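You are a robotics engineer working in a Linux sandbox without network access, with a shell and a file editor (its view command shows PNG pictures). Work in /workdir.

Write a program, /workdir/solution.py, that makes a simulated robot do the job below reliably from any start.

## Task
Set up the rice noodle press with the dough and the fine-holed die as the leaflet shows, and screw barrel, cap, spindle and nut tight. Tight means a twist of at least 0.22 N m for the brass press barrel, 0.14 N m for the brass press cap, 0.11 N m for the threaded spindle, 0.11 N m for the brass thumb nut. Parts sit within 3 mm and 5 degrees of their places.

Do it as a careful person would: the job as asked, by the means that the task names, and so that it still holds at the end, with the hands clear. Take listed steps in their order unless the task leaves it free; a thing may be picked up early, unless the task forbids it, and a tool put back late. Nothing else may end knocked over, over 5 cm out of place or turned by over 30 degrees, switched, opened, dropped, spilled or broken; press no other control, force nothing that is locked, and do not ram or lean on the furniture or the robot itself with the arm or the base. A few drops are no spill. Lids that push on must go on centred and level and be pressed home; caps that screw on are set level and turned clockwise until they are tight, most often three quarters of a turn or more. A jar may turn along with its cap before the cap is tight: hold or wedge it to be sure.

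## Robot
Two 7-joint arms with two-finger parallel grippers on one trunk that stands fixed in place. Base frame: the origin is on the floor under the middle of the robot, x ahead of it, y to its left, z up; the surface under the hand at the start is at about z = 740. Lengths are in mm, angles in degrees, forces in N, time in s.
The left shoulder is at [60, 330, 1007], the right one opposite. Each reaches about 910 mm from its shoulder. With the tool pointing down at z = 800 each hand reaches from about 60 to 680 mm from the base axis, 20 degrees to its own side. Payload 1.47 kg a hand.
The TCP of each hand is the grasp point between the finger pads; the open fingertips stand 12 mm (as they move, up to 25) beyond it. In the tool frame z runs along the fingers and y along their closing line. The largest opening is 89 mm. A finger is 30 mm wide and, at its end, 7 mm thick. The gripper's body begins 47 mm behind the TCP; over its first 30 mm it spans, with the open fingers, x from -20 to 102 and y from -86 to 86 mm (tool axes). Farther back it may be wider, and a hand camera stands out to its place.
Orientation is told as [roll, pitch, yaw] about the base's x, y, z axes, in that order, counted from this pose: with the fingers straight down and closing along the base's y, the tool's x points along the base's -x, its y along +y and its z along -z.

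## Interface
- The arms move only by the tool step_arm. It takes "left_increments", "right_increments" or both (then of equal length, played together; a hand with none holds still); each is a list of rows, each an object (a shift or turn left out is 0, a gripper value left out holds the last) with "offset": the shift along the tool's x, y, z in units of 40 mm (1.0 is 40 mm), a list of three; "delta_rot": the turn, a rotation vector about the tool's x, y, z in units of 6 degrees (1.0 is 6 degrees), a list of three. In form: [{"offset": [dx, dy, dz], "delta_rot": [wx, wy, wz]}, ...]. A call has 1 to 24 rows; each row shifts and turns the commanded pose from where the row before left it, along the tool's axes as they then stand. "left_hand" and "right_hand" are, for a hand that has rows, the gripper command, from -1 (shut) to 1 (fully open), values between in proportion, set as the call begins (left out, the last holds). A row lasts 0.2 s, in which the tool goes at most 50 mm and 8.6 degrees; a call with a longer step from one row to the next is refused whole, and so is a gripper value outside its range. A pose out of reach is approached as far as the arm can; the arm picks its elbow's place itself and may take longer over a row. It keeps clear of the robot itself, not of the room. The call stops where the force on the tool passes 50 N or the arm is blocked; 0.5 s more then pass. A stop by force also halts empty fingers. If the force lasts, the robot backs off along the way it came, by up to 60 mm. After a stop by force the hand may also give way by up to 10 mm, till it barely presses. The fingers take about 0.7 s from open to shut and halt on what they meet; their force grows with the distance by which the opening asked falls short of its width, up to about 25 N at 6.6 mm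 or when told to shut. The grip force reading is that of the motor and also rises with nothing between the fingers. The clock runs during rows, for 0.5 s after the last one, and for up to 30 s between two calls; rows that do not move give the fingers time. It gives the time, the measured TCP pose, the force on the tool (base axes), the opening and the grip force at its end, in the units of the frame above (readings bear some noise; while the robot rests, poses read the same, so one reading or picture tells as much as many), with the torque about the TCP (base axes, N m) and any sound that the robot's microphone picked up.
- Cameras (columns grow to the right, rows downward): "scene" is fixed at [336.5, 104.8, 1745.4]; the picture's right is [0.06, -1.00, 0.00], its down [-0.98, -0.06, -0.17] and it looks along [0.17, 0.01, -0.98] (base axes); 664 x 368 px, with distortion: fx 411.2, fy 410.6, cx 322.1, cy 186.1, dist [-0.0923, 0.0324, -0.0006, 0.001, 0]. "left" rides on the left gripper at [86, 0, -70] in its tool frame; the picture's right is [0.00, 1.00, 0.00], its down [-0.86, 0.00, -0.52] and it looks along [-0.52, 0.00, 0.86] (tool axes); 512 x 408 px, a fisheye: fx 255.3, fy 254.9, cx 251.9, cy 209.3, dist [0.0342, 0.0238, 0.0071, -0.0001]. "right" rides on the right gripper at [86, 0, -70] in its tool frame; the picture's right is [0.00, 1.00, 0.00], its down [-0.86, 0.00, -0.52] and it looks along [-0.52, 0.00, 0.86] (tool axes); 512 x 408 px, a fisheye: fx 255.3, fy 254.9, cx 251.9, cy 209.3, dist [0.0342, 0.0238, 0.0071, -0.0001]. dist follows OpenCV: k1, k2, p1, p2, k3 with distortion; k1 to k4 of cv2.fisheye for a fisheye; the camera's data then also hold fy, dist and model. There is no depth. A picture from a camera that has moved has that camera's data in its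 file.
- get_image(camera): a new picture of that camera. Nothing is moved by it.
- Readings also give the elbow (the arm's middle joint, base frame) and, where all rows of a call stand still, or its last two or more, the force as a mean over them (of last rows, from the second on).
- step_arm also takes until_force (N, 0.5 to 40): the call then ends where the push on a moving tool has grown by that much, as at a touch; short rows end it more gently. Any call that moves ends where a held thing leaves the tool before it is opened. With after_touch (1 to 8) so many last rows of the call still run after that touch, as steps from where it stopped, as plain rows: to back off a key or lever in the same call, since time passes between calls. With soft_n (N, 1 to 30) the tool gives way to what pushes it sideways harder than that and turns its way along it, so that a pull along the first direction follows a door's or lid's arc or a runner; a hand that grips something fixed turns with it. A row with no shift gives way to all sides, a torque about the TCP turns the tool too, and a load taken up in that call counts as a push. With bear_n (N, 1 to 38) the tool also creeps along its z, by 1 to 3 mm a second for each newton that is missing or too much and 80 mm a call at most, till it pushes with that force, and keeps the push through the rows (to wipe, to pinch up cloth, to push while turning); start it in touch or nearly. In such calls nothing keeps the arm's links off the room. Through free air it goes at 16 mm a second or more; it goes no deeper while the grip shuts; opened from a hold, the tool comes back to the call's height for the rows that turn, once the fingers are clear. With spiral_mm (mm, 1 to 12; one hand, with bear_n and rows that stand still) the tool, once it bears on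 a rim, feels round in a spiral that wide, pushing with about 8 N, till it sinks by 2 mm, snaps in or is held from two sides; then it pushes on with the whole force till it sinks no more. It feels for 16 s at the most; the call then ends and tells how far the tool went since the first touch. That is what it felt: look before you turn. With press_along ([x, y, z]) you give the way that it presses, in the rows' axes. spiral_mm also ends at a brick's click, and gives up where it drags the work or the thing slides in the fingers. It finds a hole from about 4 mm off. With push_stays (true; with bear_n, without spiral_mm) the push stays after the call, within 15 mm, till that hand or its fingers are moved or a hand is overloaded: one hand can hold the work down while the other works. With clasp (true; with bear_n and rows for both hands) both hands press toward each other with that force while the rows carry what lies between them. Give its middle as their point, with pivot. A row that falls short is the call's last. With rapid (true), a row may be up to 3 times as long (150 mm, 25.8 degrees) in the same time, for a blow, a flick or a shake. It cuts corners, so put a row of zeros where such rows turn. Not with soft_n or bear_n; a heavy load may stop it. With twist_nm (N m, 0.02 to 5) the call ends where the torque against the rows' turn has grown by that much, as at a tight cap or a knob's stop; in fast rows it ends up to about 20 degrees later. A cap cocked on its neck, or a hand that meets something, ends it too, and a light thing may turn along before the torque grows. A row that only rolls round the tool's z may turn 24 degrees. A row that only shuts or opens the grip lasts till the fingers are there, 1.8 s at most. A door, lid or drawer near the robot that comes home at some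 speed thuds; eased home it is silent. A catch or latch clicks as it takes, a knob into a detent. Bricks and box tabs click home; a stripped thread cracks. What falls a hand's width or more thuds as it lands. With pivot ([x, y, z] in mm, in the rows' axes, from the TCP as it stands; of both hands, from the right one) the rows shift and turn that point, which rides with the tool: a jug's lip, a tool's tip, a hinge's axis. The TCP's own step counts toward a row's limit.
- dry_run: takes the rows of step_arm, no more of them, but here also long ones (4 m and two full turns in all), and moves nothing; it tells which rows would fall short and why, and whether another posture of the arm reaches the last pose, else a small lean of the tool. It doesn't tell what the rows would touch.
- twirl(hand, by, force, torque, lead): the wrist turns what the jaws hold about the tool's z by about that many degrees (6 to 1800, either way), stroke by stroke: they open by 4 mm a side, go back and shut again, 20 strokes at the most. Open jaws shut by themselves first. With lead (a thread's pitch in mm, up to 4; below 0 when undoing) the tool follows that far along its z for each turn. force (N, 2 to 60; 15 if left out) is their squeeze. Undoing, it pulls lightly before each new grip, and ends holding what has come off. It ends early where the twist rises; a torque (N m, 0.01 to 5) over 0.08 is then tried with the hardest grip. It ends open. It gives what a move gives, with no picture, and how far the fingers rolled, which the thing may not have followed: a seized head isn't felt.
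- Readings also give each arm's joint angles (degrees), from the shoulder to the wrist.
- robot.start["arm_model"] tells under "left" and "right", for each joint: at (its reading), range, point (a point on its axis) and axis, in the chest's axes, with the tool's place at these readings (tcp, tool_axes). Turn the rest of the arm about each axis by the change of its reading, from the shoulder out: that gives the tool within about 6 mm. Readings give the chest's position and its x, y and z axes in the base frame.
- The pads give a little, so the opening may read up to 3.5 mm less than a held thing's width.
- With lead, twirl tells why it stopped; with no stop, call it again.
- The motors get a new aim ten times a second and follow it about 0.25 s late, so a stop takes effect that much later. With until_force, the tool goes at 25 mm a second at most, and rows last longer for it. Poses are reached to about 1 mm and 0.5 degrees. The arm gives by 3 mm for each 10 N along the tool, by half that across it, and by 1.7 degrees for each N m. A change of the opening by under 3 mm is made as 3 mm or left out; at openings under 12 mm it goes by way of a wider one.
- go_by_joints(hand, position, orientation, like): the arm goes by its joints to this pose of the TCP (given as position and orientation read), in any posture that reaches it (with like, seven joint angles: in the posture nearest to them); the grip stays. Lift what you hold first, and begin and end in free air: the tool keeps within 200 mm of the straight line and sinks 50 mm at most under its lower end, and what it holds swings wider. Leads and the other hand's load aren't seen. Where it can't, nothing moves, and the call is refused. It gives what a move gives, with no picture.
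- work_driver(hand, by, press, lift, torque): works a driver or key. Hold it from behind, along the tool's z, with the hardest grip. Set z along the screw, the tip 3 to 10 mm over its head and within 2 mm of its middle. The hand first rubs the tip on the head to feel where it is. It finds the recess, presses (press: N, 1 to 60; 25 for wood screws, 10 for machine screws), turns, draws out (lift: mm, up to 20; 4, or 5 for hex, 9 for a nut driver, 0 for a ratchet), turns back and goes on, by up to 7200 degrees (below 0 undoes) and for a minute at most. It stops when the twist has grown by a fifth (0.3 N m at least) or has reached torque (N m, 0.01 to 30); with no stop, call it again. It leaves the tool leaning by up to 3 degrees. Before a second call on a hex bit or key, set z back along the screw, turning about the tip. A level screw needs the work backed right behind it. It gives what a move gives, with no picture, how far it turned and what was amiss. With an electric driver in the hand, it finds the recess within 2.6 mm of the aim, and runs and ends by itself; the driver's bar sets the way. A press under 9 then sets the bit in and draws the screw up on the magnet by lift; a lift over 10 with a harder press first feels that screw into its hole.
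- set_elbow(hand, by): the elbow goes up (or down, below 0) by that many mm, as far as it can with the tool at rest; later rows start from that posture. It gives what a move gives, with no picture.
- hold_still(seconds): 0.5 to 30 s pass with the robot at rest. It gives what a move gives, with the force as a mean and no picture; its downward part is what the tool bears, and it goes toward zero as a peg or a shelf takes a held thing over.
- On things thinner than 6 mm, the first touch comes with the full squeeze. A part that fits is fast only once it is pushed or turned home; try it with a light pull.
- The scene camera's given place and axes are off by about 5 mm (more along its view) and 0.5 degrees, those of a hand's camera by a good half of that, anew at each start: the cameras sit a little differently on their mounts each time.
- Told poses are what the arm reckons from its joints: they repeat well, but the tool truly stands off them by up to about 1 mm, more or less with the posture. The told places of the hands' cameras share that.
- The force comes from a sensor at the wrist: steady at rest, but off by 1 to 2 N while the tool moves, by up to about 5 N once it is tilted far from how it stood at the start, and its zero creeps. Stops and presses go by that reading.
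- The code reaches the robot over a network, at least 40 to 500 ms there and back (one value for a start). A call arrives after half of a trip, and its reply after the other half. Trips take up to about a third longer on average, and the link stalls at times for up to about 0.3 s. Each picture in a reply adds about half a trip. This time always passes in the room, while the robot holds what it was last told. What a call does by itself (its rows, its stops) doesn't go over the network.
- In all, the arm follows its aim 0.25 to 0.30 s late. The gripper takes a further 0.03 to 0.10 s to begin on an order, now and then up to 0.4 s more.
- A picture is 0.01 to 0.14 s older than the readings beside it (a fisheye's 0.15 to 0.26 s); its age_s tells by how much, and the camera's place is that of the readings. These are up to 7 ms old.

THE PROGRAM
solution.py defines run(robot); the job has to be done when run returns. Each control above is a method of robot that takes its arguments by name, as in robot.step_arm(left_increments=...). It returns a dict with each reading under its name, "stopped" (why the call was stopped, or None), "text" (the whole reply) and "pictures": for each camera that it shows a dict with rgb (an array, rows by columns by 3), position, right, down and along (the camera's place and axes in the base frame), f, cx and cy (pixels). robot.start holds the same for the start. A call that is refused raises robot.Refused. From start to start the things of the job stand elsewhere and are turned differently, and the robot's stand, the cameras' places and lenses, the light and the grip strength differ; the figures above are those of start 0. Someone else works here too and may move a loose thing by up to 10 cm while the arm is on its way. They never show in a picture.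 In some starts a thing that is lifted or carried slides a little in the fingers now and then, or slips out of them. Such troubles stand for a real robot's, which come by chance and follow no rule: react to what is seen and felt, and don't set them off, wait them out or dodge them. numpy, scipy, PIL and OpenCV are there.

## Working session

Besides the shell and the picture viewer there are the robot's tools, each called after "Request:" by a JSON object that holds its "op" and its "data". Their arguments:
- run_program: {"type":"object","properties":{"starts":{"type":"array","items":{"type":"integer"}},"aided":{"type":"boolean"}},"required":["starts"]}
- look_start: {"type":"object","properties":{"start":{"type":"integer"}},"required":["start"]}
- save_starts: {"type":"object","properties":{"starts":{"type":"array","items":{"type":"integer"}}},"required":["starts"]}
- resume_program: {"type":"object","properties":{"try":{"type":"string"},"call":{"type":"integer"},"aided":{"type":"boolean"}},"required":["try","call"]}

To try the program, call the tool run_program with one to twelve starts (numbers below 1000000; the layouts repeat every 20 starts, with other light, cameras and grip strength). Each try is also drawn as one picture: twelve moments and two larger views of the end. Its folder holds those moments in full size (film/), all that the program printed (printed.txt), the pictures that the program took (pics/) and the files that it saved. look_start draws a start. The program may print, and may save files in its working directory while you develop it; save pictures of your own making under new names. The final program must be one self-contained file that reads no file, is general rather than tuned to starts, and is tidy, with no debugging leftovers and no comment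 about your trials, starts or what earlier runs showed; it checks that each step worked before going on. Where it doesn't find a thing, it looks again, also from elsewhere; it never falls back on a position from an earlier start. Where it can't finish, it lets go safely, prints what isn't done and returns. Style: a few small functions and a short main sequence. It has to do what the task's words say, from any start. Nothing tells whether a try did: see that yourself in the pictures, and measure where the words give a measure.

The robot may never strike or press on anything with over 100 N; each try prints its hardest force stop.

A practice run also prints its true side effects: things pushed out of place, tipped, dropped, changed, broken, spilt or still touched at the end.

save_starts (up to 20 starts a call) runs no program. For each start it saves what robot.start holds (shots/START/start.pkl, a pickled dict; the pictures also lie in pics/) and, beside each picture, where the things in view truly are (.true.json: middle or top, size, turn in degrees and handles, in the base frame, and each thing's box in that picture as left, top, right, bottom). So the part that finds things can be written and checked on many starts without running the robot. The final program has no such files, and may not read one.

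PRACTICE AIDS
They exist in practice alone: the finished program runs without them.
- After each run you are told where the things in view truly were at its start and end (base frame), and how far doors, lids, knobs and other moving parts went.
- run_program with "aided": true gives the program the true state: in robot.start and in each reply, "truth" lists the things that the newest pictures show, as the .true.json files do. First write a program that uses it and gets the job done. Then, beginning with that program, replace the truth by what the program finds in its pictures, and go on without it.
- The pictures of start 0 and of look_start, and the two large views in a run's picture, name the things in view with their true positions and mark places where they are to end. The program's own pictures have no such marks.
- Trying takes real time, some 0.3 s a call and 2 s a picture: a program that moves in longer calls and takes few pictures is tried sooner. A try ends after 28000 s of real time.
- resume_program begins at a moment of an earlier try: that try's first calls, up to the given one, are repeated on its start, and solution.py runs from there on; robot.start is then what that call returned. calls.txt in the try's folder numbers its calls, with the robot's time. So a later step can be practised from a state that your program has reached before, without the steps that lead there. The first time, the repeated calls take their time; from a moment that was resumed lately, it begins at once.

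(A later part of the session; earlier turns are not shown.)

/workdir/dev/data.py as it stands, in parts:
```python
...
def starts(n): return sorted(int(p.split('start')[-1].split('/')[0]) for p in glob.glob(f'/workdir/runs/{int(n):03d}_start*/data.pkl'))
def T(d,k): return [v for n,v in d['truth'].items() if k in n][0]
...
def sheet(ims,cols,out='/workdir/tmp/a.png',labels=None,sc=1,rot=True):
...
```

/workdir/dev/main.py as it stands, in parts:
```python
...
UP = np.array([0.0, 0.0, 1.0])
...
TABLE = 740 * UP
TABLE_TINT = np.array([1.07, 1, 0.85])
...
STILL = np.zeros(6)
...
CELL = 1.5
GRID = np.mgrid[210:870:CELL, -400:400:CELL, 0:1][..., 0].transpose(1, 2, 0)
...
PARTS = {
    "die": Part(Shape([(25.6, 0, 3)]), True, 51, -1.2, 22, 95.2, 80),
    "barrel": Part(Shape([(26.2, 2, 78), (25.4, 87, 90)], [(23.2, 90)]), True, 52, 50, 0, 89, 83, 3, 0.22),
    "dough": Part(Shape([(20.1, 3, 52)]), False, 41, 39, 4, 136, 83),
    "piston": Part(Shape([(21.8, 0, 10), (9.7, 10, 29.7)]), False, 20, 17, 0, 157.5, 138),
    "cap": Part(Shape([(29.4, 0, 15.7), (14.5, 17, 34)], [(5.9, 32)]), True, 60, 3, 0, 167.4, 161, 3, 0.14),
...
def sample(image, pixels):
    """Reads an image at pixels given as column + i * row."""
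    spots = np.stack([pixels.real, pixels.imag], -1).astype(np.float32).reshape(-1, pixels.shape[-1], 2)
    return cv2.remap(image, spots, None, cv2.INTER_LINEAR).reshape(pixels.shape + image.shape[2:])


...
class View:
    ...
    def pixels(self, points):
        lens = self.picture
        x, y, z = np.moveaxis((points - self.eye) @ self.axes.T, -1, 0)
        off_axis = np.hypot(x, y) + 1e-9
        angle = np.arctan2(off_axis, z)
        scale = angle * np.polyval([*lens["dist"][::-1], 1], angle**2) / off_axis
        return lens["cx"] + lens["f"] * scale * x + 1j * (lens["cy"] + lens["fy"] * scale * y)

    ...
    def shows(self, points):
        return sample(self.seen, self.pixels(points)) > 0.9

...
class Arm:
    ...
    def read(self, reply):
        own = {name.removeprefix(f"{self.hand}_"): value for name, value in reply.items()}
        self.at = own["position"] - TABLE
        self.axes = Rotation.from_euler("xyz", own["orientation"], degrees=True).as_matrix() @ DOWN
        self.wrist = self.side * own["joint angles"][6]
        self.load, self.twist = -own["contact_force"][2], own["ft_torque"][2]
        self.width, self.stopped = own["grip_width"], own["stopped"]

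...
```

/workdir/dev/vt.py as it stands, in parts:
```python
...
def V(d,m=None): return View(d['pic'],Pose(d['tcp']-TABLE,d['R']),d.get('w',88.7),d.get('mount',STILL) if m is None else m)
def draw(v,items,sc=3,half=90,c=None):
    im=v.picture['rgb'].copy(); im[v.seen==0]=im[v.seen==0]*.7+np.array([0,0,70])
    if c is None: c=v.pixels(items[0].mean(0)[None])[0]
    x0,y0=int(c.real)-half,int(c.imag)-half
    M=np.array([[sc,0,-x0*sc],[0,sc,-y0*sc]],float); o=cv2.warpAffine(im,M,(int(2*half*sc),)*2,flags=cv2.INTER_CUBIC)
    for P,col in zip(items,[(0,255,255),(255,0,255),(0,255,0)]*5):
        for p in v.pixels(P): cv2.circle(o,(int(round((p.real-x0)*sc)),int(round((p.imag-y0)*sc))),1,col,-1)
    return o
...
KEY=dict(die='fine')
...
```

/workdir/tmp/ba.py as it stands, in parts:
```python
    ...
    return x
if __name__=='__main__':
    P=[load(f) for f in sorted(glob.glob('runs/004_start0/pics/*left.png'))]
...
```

```bash
cd /workdir; cat dev/wrap.py dev/drop.py dev/data.py dev/vt.py dev/lg.sh; cat tmp/mock.py | head -60
```

```text
# ---- development logging
import pickle, sys, time, traceback
np.set_printoptions(precision=1, suppress=True, linewidth=250)
_run = run
def _stack():
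    f, names, part = sys._getframe(2), [], ''
    while f and f.f_code.co_name != 'run':
        n = f.f_code.co_name
        if n not in ('persist', '<genexpr>', 'step', 'call', '_look', 'cross', 'install'): names.append(n)
        if n in ('install', 'make_handy'): part = f.f_locals['name']
        f = f.f_back
    return part + ':' + '>'.join(names[::-1])
class _Spy:
    def __init__(s, robot):
        s.r, s.start, s.Refused = robot, robot.start, robot.Refused
        s.log = open('log.txt', 'w'); s.truth = {}; s.D = []; s.n = 0; s.note(robot.start); s.t = 0
    def note(s, rep):
        t = rep.get('truth')
        if t:
            for x in (t.get('things', t) if isinstance(t, dict) else t): s.truth[x['name']] = x
    def __getattr__(s, name):
        def call(**kw):
            rep = getattr(s.r, name)(**kw); s.n += 1; s.note(rep)
            if name != 'get_image':
                h = kw.get('hand') or ('left' if 'left_increments' in kw else 'right'); s.t = rep['time']
                extra = [l for l in rep['text'].split('\n') if not l.startswith(('left_', 'right_', 'chest', 'time', 'left joints', 'right joints', 'taken'))]
                print(s.n, s.t, _stack(), h[0], rep[h + '_position'], rep[h + '_orientation'], 'F', rep[h + '_contact_force'], 'T', rep[h + '_ft_torque'], 'w', rep[h + '_grip_width'], rep[h + '_gripper_force'],
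                      'j', [round(j) for j in rep[h + '_joint angles']][::2], *['!! ' + e[:170] for e in extra], file=s.log, flush=True)
            return rep
        return call
def run(robot):
    spy = _Spy(robot); look = Arm.look; benches = []
    init = Bench.__init__
    def _init(self, r): benches.append(self); init(self, r)
    Bench.__init__ = _init
    def _look(self):
        v = look(self); tag = _stack(); k = {'die': 'fine'}.get(tag.split(':')[0], tag.split(':')[0]); b = benches[0]
        spy.D.append(dict(tag=tag, n=spy.n, hand=self.hand, pic={**v.picture, 'rgb': cv2.imencode('.png', v.picture['rgb'])[1]}, tcp=self.at + TABLE, R=self.axes, w=self.width, mount=self.mount, truth=dict(spy.truth),
                          press=b.press, fitted=list(b.fitted), loose={k: tuple(p) for k, p in b.places.items()}))
        out = []
        for n, t in spy.truth.items():
            if k and k in n: out += ['TRUE', t['centre'], 'bottom', t['foot_top_z'][0] - 740, 'tilt', t['tilt'], 'yaw', t['yaw'], 'rel', (np.array(t['centre']) - TABLE - self.at) @ self.axes]
            if 'press stand' in n:
                a = np.radians(t['yaw'] + 90); out += ['ring', np.array(t['centre'][:2]) - 4.5 * np.array([np.cos(a), np.sin(a)]), t['yaw'], 'known', b.press]
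        print(spy.n, 'LOOK', len(spy.D) - 1, tag, *out, file=spy.log, flush=True)
        return v
    Arm.look = _look
    note = Hold.note
    def _note(self, pose, tool):
        old = getattr(self, 'offset', None), getattr(self, 'axes', None); note(self, pose, tool)
        if old[0] is not None: print('SLID', spy.n, spy.t, _stack(), self.offset - old[0], turn_between(old[1], self.axes))
    Hold.note = _note
    def _trouble(self, text):
        Exception.__init__(self, text); print('TROUBLE', spy.n, spy.t, _stack(), text[:90]); print('TROUBLE', _stack(), text, file=spy.log, flush=True)
    Trouble.__init__ = _trouble
    try:
        _run(spy)
    finally:
        pickle.dump(spy.D, open('data.pkl', 'wb')); pickle.dump(benches[0].clutter, open('clutter.pkl', 'wb')); print('calls', spy.n, 'time', spy.t, 'cpu', round(time.process_time()))


def run(robot):
    bench = Bench(robot); rng = np.random.default_rng(int(robot.start['pictures']['left']['rgb'].sum()))
    survey(bench)
    def true(name): return [v for n, v in robot.truth.items() if {'die': 'fine'}.get(name, name) in n][0]
    for name in ['dough', 'die', 'cap', 'piston', 'nut', 'crank', 'spindle', 'barrel']:
        try:
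            hold = pick(bench, name); arm = hold.arm
            if name == 'dough':
                for w in (32, 29)[:rng.integers(1, 3)]:
                    arm.grip(w); arm.step([STILL] * 2)
            h, f = rng.uniform(50, 170 if name in ('die', 'barrel') else 240), rng.uniform(0, .7) * (rng.random() < .45)
            top = shifted(arm, h * UP); arm.move(top); way = (bench.press - arm.at) * FLAT
            lean = rng.normal(size=3) * FLAT * (5 if name != 'crank' else 12)
            if f: top = at_least(top, 170 + hold.offset[2]); arm.move(top)
            arm.move(Pose(top.at + f * way, turn(lean) @ top.axes))
            arm.move(shifted(arm, 37 * (way / norm(way) if f else UP)), opening=hold.part.width + 3)
            arm.step([STILL] * 5); arm.look(); t = true(name)
            print(name, round(h), round(f, 1), round(norm(lean)), '->', t['centre'], t['tilt'], t['foot_top_z'][0] - 740, end='; ')
            del bench.places[name]
        except Trouble:
            pass
    for views in itertools.islice(fresh_views(bench), 2): pass
    def close_up(name):
        p = np.array(true(name)['centre']) - TABLE; arm = bench.arms[int(p[1] < 0)]
        if p[2] < -20 or name in ('cap', 'piston', 'nut', 'dough', 'barrel') and true(name)['tilt'] < 3 and true(name)['foot_top_z'][0] < 745: return
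        for wrist in (-50, 50):
            bench.travel(arm, arm.pointing_down(p * FLAT + 150 * UP, wrist), WIDEST); arm.look(); robot.D[-1]['tag'] = name + ':close'
    for name in PARTS:
        with suppress(Trouble): close_up(name)
    giver, taker = bench.arms[::rng.choice([-1, 1])]
    up, along = np.array([0, taker.side, 1]) / 2**.5, np.array([0, taker.side, -1]) / 2**.5
    meet = np.array([380, 0, rng.choice([200, 315])])
    def report(tag, arm, goal):
        arm.step([STILL]); print(tag, arm.hand[0], meet[2], round(norm(arm.at - goal.at)), round(norm(turn_between(arm.axes, goal.axes))), round(arm.wrist), end='; ')
    for sign in rng.permutation([-1, 1]):
        goal = Pose(meet - 10 * along, np.c_[sign * up, np.cross(along, sign * up), along])
        bench.park(giver); bench.travel(giver, goal, 40); report(f'G{sign}', giver, goal)
    for yaw in (0, 90, -90):
        goal = Pose(meet + 100 * up, np.c_[along, np.cross(-up, along), -up] @ turn(yaw * UP))
        bench.park(taker); bench.cross(taker, shifted(goal, 100 * up), 50, 25); taker.move(goal); report(f'T{yaw}', taker, goal); robot.get_image(camera='scene')
        taker.move(shifted(goal, 100 * up))
import pickle,glob,numpy as np,cv2
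S11=[1,2,3,5,7,8,12,13,15,17]
def run(s,n=11):
    D=pickle.load(open(f'/workdir/runs/{int(n):03d}_start{s}/data.pkl','rb'))
    for d in D:
        if d['pic']['rgb'].ndim<3: d['pic']['rgb']=cv2.imdecode(d['pic']['rgb'],1)
    return D
def starts(n): return sorted(int(p.split('start')[-1].split('/')[0]) for p in glob.glob(f'/workdir/runs/{int(n):03d}_start*/data.pkl'))
def T(d,k): return [v for n,v in d['truth'].items() if k in n][0]
def ring(d):
    t=T(d,'press stand'); a=np.radians(t['yaw']+90)
    return np.array(t['centre'][:2])-4.5*np.array([np.cos(a),np.sin(a)])
def sheet(ims,cols,out='/workdir/tmp/a.png',labels=None,sc=1,rot=True):
    o=[]
    for i,im in enumerate(ims):
        im=np.ascontiguousarray(im[::-1,::-1] if rot else im)
        if im.dtype!=np.uint8: im=np.clip(im*255.,0,255).astype(np.uint8)
        if im.ndim==2: im=np.dstack([im]*3)
        im=cv2.resize(im,None,fx=sc,fy=sc,interpolation=cv2.INTER_CUBIC if sc>=1 else cv2.INTER_AREA)
        if labels: cv2.putText(im,str(labels[i]),(3,14),0,.5,(0,255,255),1)
        o.append(im)
    H=max(i.shape[0] for i in o);W=max(i.shape[1] for i in o)
    o=[cv2.copyMakeBorder(i,0,H-i.shape[0],0,W-i.shape[1],0) for i in o]
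    while len(o)%cols: o.append(o[0]*0)
    cv2.imwrite(out,np.vstack([np.hstack(o[j:j+cols]) for j in range(0,len(o),cols)])[:,:,::-1])
import sys; sys.path.insert(0,'/workdir/dev')
from data import *
from data import run as load
from main import *
import pickle,time
np.set_printoptions(precision=2,suppress=True,linewidth=200)
def V(d,m=None): return View(d['pic'],Pose(d['tcp']-TABLE,d['R']),d.get('w',88.7),d.get('mount',STILL) if m is None else m)
def draw(v,items,sc=3,half=90,c=None):
    im=v.picture['rgb'].copy(); im[v.seen==0]=im[v.seen==0]*.7+np.array([0,0,70])
    if c is None: c=v.pixels(items[0].mean(0)[None])[0]
    x0,y0=int(c.real)-half,int(c.imag)-half
    M=np.array([[sc,0,-x0*sc],[0,sc,-y0*sc]],float); o=cv2.warpAffine(im,M,(int(2*half*sc),)*2,flags=cv2.INTER_CUBIC)
    for P,col in zip(items,[(0,255,255),(255,0,255),(0,255,0)]*5):
        for p in v.pixels(P): cv2.circle(o,(int(round((p.real-x0)*sc)),int(round((p.imag-y0)*sc))),1,col,-1)
    return o
def pts(v,sh,p): return p.at+outline(sh,(v.eye-p.at)@p.axes)[:,:3]@p.axes.T
KEY=dict(die='fine')
def true_pose(d,k):
    t=T(d,KEY.get(k,k)); p=np.r_[t['centre'][:2],t['foot_top_z'][0]-740.]; A=LEVEL
    if k=='crank': A=turn(t['yaw']*UP); p-=34.5*A[:,0]
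    return Pose(p,A)
class FakeRobot:
    def __init__(s,k): s.start=pickle.load(open(f'/workdir/shots/{k%20}/start.pkl','rb'))
#!/bin/bash
# lg.sh run start pattern
grep -E "$3" /workdir/runs/$(printf %03d $1)_start$2/log.txt | sed -E 's/stopped in row ([0-9]+) \((left|right) hand\): /r\1 /; s/the force on the tool changed.*/touch/; s/; the commanded.*//; s/, /,/g; s/ j \[.*,(-?[0-9]+)\]/ j7 \1/; s/ +/ /g' | cut -c1-${4:-200}
import sys; sys.path.insert(0,'/workdir/dev')
from vt import *
import copy
class Mock(FakeRobot):
    def __init__(s,k): super().__init__(k); s.s=copy.deepcopy(s.start); s.pic=None
    def step_arm(s,**kw):
        h='left' if 'left_increments' in kw else 'right'
        p=np.array(s.s[h+'_position'],float); R=Rotation.from_euler('xyz',s.s[h+'_orientation'],degrees=True).as_matrix()@DOWN
        for r in kw[h+'_increments']:
            assert norm(r['offset'])*40<=50 and (norm(r['delta_rot'])*6<=8.6 or norm(r['delta_rot'][:2])==0),r
            p=p+R@r['offset']*40; R=R@turn(np.array(r['delta_rot'])*6)
        s.s[h+'_position']=list(p); s.s[h+'_orientation']=list(Rotation.from_matrix(R@DOWN).as_euler('xyz',degrees=True)); return s.s
    def get_image(s,camera): return {'pictures':{camera:s.pic}}
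D=load(10,12); r=Mock(10); b=Bench(r); d=D[51]; g=D[50]; a=b.arms[1]; a.mount=d['mount']
b.press=d['press']; b.fitted=d['fitted']; b.places={k:Pose(*p) for k,p in d['loose'].items()}; b.clutter=np.zeros((0,4))
def go(d): r.s['right_position']=list(d['tcp']); r.s['right_orientation']=list(Rotation.from_matrix(d['R']@DOWN).as_euler('xyz',degrees=True)); r.s['right_grip_width']=24; r.pic=d['pic']; a.read(r.s)
go(g); h=Hold('crank',Grasp(0,0,a,Pose(a.at,a.axes),0),b.places['crank']); go(d); v=h.look(); print(h.offset,h.axes,spot_press(b,[v]),b.press)
t=h.upright_at(b.press+260*UP,starting_wrist(b,h)); print(t.axes@h.axes)
for f in (lambda:line_up(b,h),lambda:set_in(h),lambda:slip_on_square(h),lambda:check_seated(b,a,'crank'),lambda:check_seated(b,a,'die'),lambda:put_down(b,h,h.origin)):
    try: f(); print('ok')
    except Trouble as e: print(e)
```

```bash
cd /workdir; for s in 1 2 3 5 7 8 11 13; do echo == $s; grep -n "dough" runs/014_start$s/log.txt | grep -i "grip" | cut -c1-220 | head -5; done; du -sh runs; df -h /workdir | tail -1
```

```text
== 1
== 2
== 3
== 5
== 7
== 8
== 11
== 13
2.0G	runs
/dev/vda        252G  3.5G   78G   5% /
```

```bash
cd /workdir; for s in 1 2 3 5 7 8 11 13 15 16 18 19; do echo -n "$s: "; grep -E "grip " runs/014_start$s/log.txt | head -3 | sed -E 's/.* w ([0-9.]+) ([0-9.]+) .*/w \1 f \2;/' | tr '\n' ' '; echo; done; grep -E "grip " runs/014_start1/log.txt | head -4 | cut -c1-200
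```

```text
1: w 36.0 f 3.0; w 33.9 f 5.3; w 50.8 f 27.1; 
2: w 36.0 f 2.3; w 33.5 f 5.2; w 31.7 f 7.9; 
3: w 36.0 f 2.6; w 33.6 f 6.5; w 50.4 f 27.9; 
5: w 36.1 f 2.9; w 34.1 f 4.9; w 31.9 f 8.0; 
7: w 36.3 f 2.7; w 33.6 f 5.4; w 31.3 f 8.2; 
8: w 37.5 f 7.6; w 33.2 f 4.8; w 50.8 f 20.8; 
11: w 36.0 f 2.5; w 33.3 f 5.3; w 30.7 f 6.0; 
13: w 36.0 f 2.5; w 33.6 f 6.0; w 31.6 f 7.9; 
15: w 36.0 f 3.0; w 34.0 f 5.2; w 50.4 f 27.6; 
16: w 36.5 f 2.9; w 33.5 f 4.8; w 50.8 f 20.6; 
18: w 34.0 f 4.5; w 33.6 f 6.1; w 50.8 f 27.4; 
19: w 36.1 f 2.5; w 33.7 f 4.2; w 31.7 f 7.8; 
68 100.0 :pick>grip l [474.4, 166.5, 806.7] [0.0, -0.1, 150.0] F [0.2, 0.2, 1.0] T [-0.01, 0.02, 0.01] w 36.0 3.0 j [18, 3, -1, -8]
69 101.1 :grip l [474.3, 166.6, 807.2] [0.0, -0.1, 150.0] F [0.1, 0.0, 0.8] T [0.01, 0.01, 0.01] w 33.9 5.3 j [18, 3, -1, -8]
87 126.8 :pick>grip l [327.6, 115.2, 783.2] [-0.2, 0.0, -120.2] F [0.1, 0.2, 0.3] T [-0.02, 0.03, 0.01] w 50.8 27.1 j [15, 24, 1, 98]
106 158.7 :pick>grip r [544.7, -125.4, 763.9] [0.1, 0.1, 119.9] F [-0.8, -0.8, 0.6] T [0.05, -0.06, -0.01] w 60.5 27.2 j [0, 24, -19, 96]
```

```bash
cd /workdir; cp dev/main.py solution.py; cp dev/main.py dev/main_013.py
python - <<'E'
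import re
s=open('dev/vt.py').read()
s=s.replace("d.get('mount',STILL) if m is None else m)","d.get('mount',STILL) if m is None else m,d['white'])")
s=s.replace("from data import run as load\n","from data import run as _load\n")
s+='''
def load(s,n):
    D=_load(s,n); W={}
    for d in D:
        if 'calibrate' in d['tag'] and d['hand'] not in W: W[d['hand']]=np.median(d['pic']['rgb'][:260],(0,1))/TABLE_TINT
    for d in D: d.setdefault('white',W.get(d['hand'],np.ones(3)))
    return D
'''
open('dev/vt.py','w').write(s)
s=open('dev/wrap.py').read()
s=s.replace("mount=self.mount,","mount=self.mount, white=self.white,")
open('dev/wrap.py','w').write(s)
E
cat > tmp/v1.py <<'E'
import sys; sys.path.insert(0,'/workdir/dev')
from vt import *
name=sys.argv[1]; ims=[];L=[]
half=int(sys.argv[2]); 
for s in starts(14):
    D=load(s,14)
    for d in [d for d in D if d['tag']==name+':close'][:int(sys.argv[3])]:
        t=T(d,KEY.get(name,name)); v=V(d); c=np.array(t['centre'])-TABLE
        ims.append(draw(v,[c[None]],sc=140/half,half=half)); L.append(f"{s} t{t['tilt']:.0f} y{t['yaw']:.0f} z{c[2]:.0f}")
print(t)
sheet(ims,6,labels=L)
E
python tmp/v1.py barrel 85 2
```

```text
{'name': 'brass press barrel', 'centre': [550.0, 180.0, 769.0], 'size': [52.0, 52.0, 90.0], 'yaw': -71.0, 'tilt': 86, 'foot_top_z': [733.0, 805.0]}
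```

View /workdir/tmp/a.png

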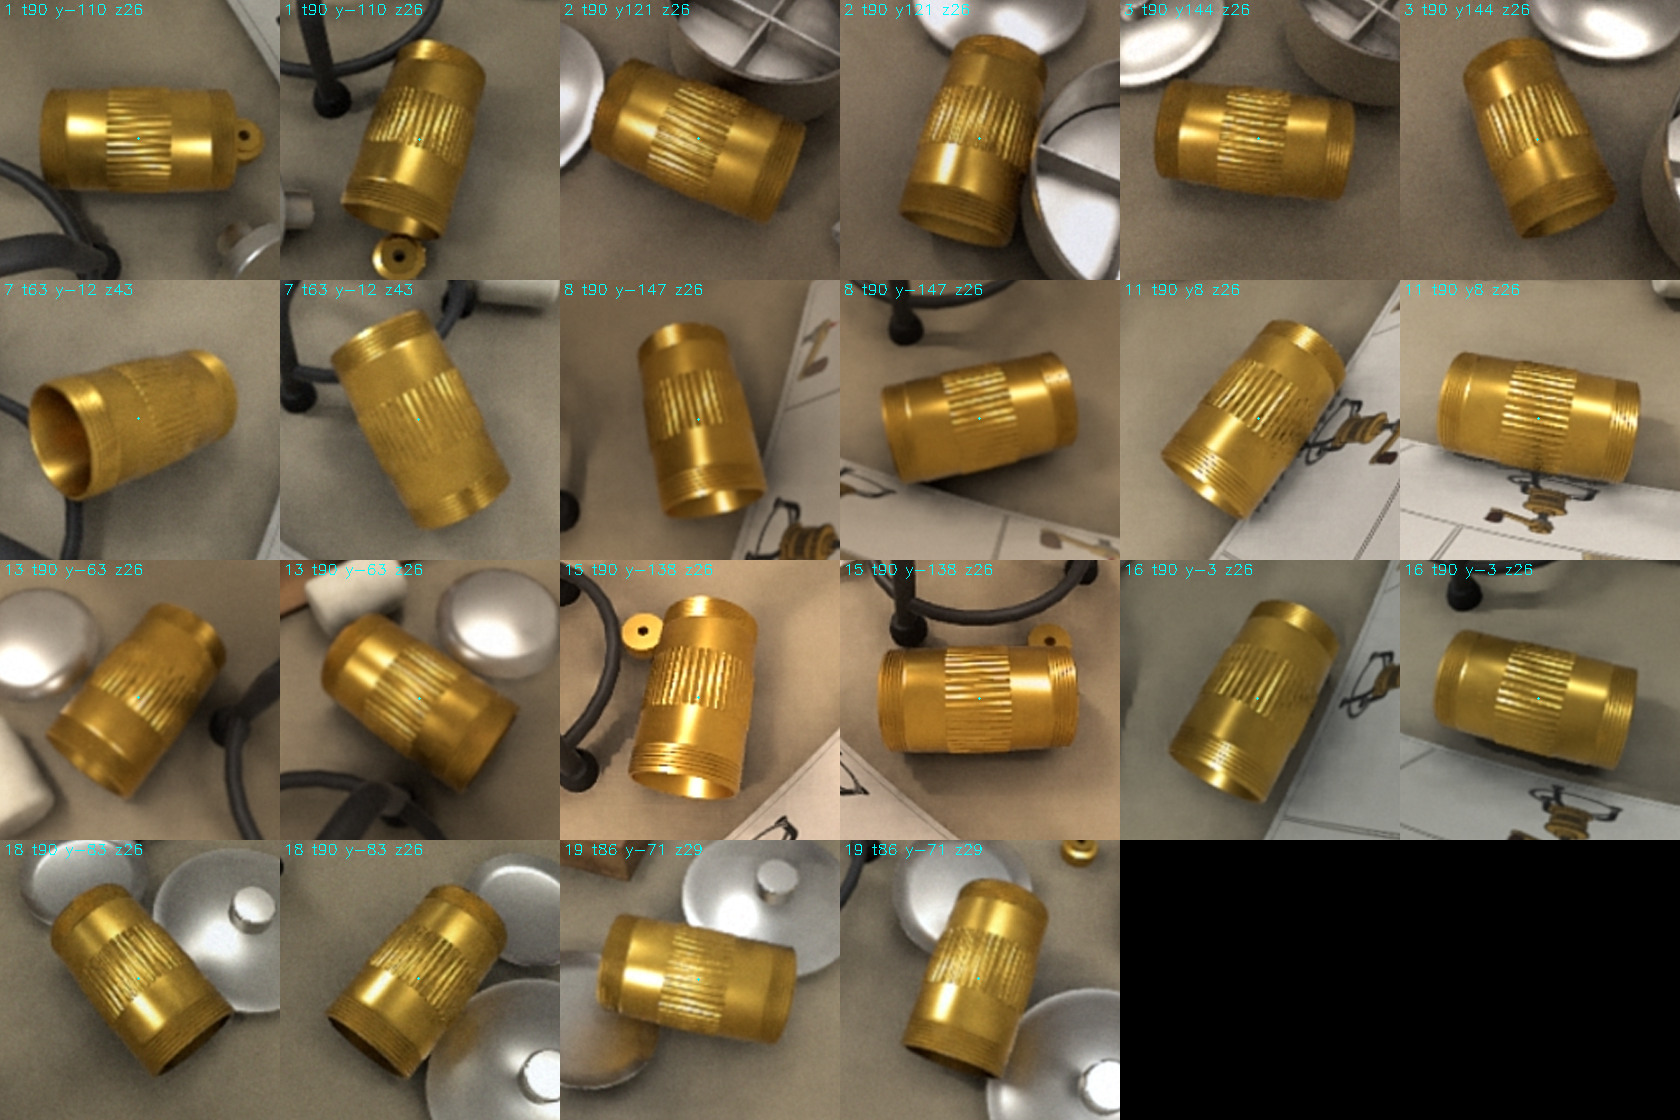

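```bash
cd /workdir; cat > tmp/v2.py <<'E'
import sys; sys.path.insert(0,'/workdir/dev')
from vt import *
ims=[];L=[]
DS={s:[d for d in load(s,14) if d['tag'].endswith(':close')] for s in starts(14)}
for name,half in (('dough',70),('spindle',70),('crank',70),('cap',55),('piston',45),('nut',35),('die',55)):
  for s,D in DS.items():
    for d in [d for d in D if d['tag']==name+':close'][:1]:
        t=T(d,KEY.get(name,name)); v=V(d); c=np.array(t['centre'])-TABLE
        if t['tilt']<3 and name!='nut': continue
        ims.append(draw(v,[c[None]],sc=100/half,half=half)); L.append(f"{s} t{t['tilt']:.0f} y{t['yaw']:.0f} z{c[2]:.0f}")
sheet(ims,9,labels=L)
E
python tmp/v2.py
```

```text
(no output)
```

View /workdir/tmp/a.png

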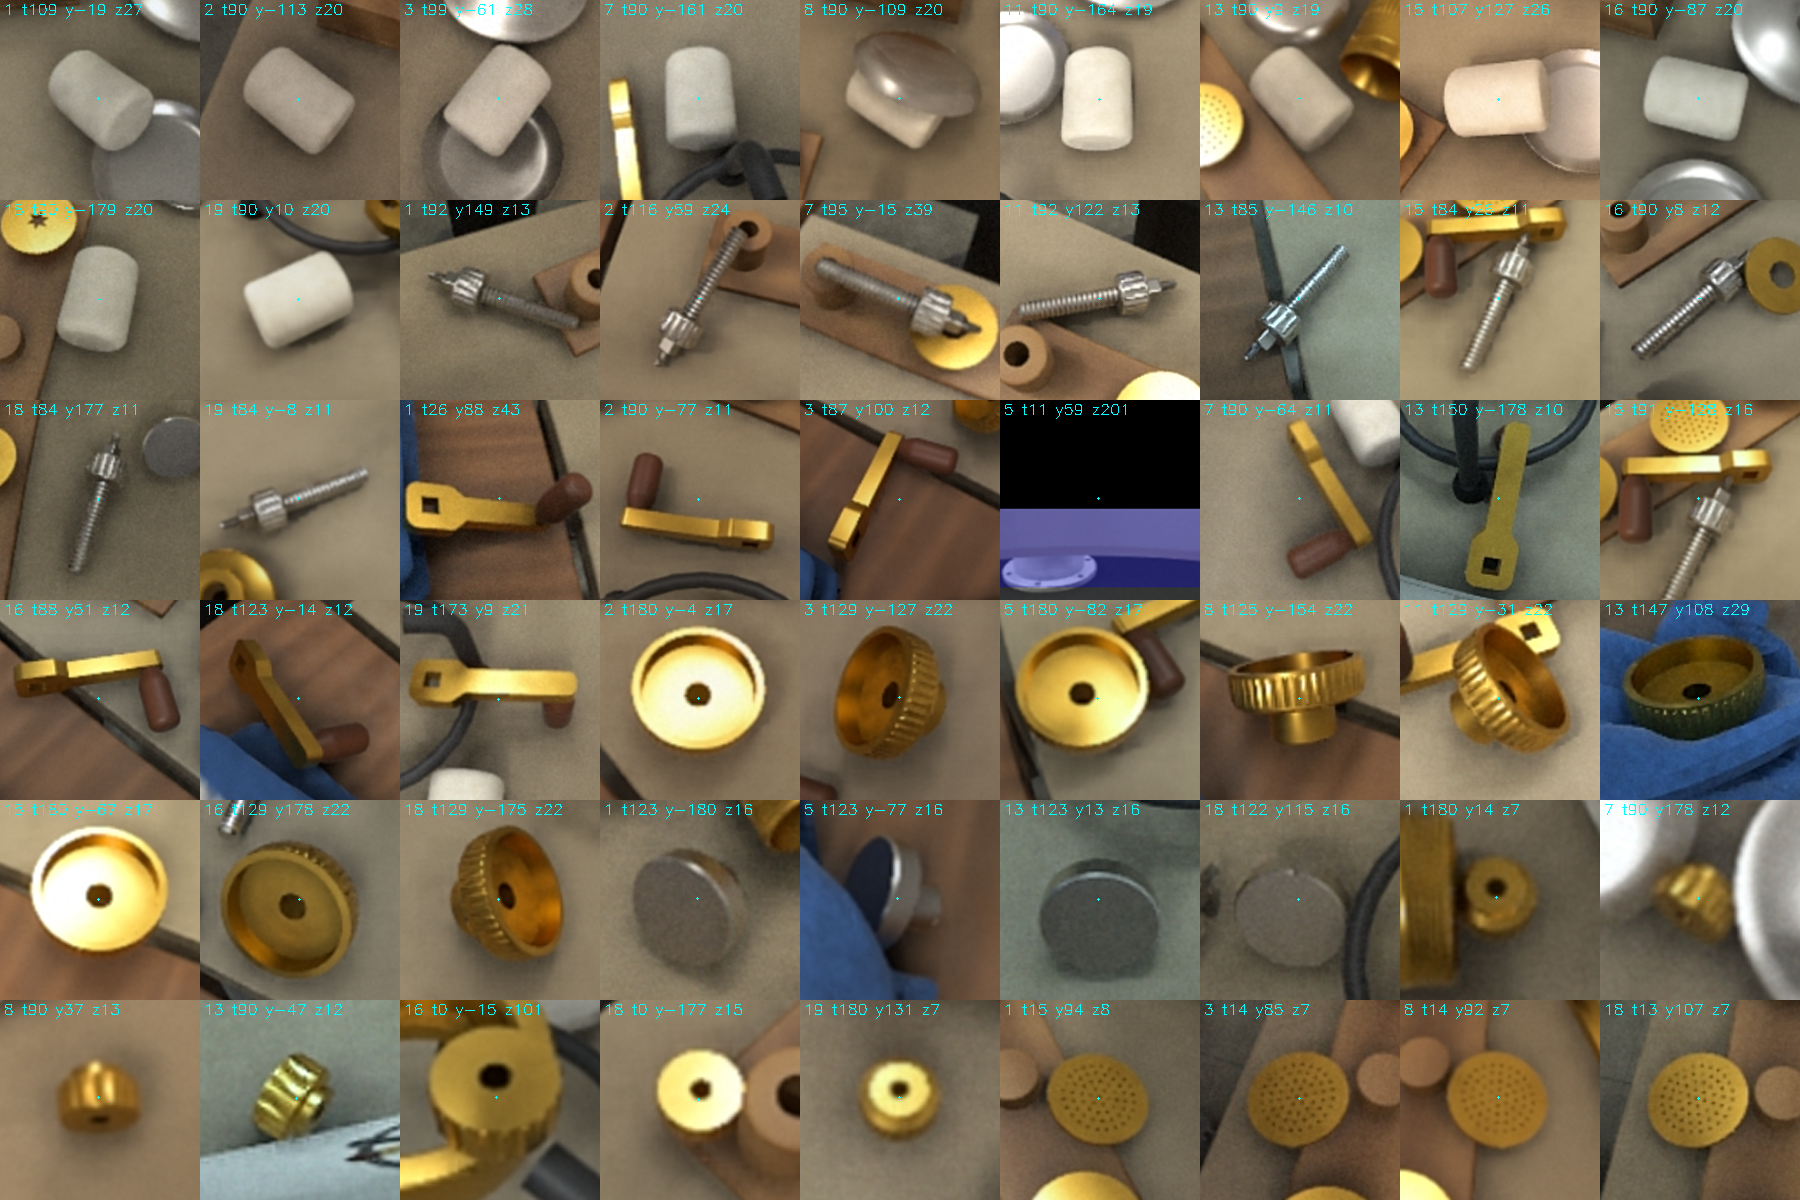

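```bash
cd /workdir; cat > tmp/v3.py <<'E'
import sys; sys.path.insert(0,'/workdir/dev')
from vt import *
def change_map(before, after):
    maps=[]
    for pair in zip(before, after):
        old, new = (np.log(cv2.GaussianBlur(sample(v.rgb, v.pixels(GRID + 12*UP)), (0,0), 2) + 0.2) for v in pair)
        d = new-old
        change = abs(d.mean(2)) + 2*abs(np.diff(d)).sum(2)
        seen = pair[0].shows(GRID+12*UP) & pair[1].shows(GRID+12*UP)
        maps.append(np.where(seen, change, np.inf))
    m=np.min(maps,0); m[np.isinf(m)]=0
    return np.float32(m)
if __name__=='__main__':
  ims=[];L=[]
  for n,s in [(13,6),(13,10),(13,17),(13,4),(13,12),(14,1),(14,13),(14,18)]:
    D=load(s,n); a=[d for d in D if d['tag']==':survey>look_round']; b=[d for d in D if 'fresh_views>look_round' in d['tag']][:4]
    if len(b)<4: continue
    m=change_map([V(d) for d in a],[V(d) for d in b])
    im=np.uint8(np.dstack([np.clip(m*600,0,255)]*3)).copy()
    for k in PARTS:
        c=T(b[-1],KEY.get(k,k))['centre']; cv2.putText(im,k[:3],(int((c[1]+400)/CELL),int((c[0]-210)/CELL)),0,.4,(255,60,60),1)
    ims.append(im); L.append(f"{n} {s} {b[0]['tag'][:12]} {b[0]['tcp'][2]-740:.0f}")
  sheet(ims,3,labels=L,rot=False)
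E
python tmp/v3.py
```

```text
(no output)
```

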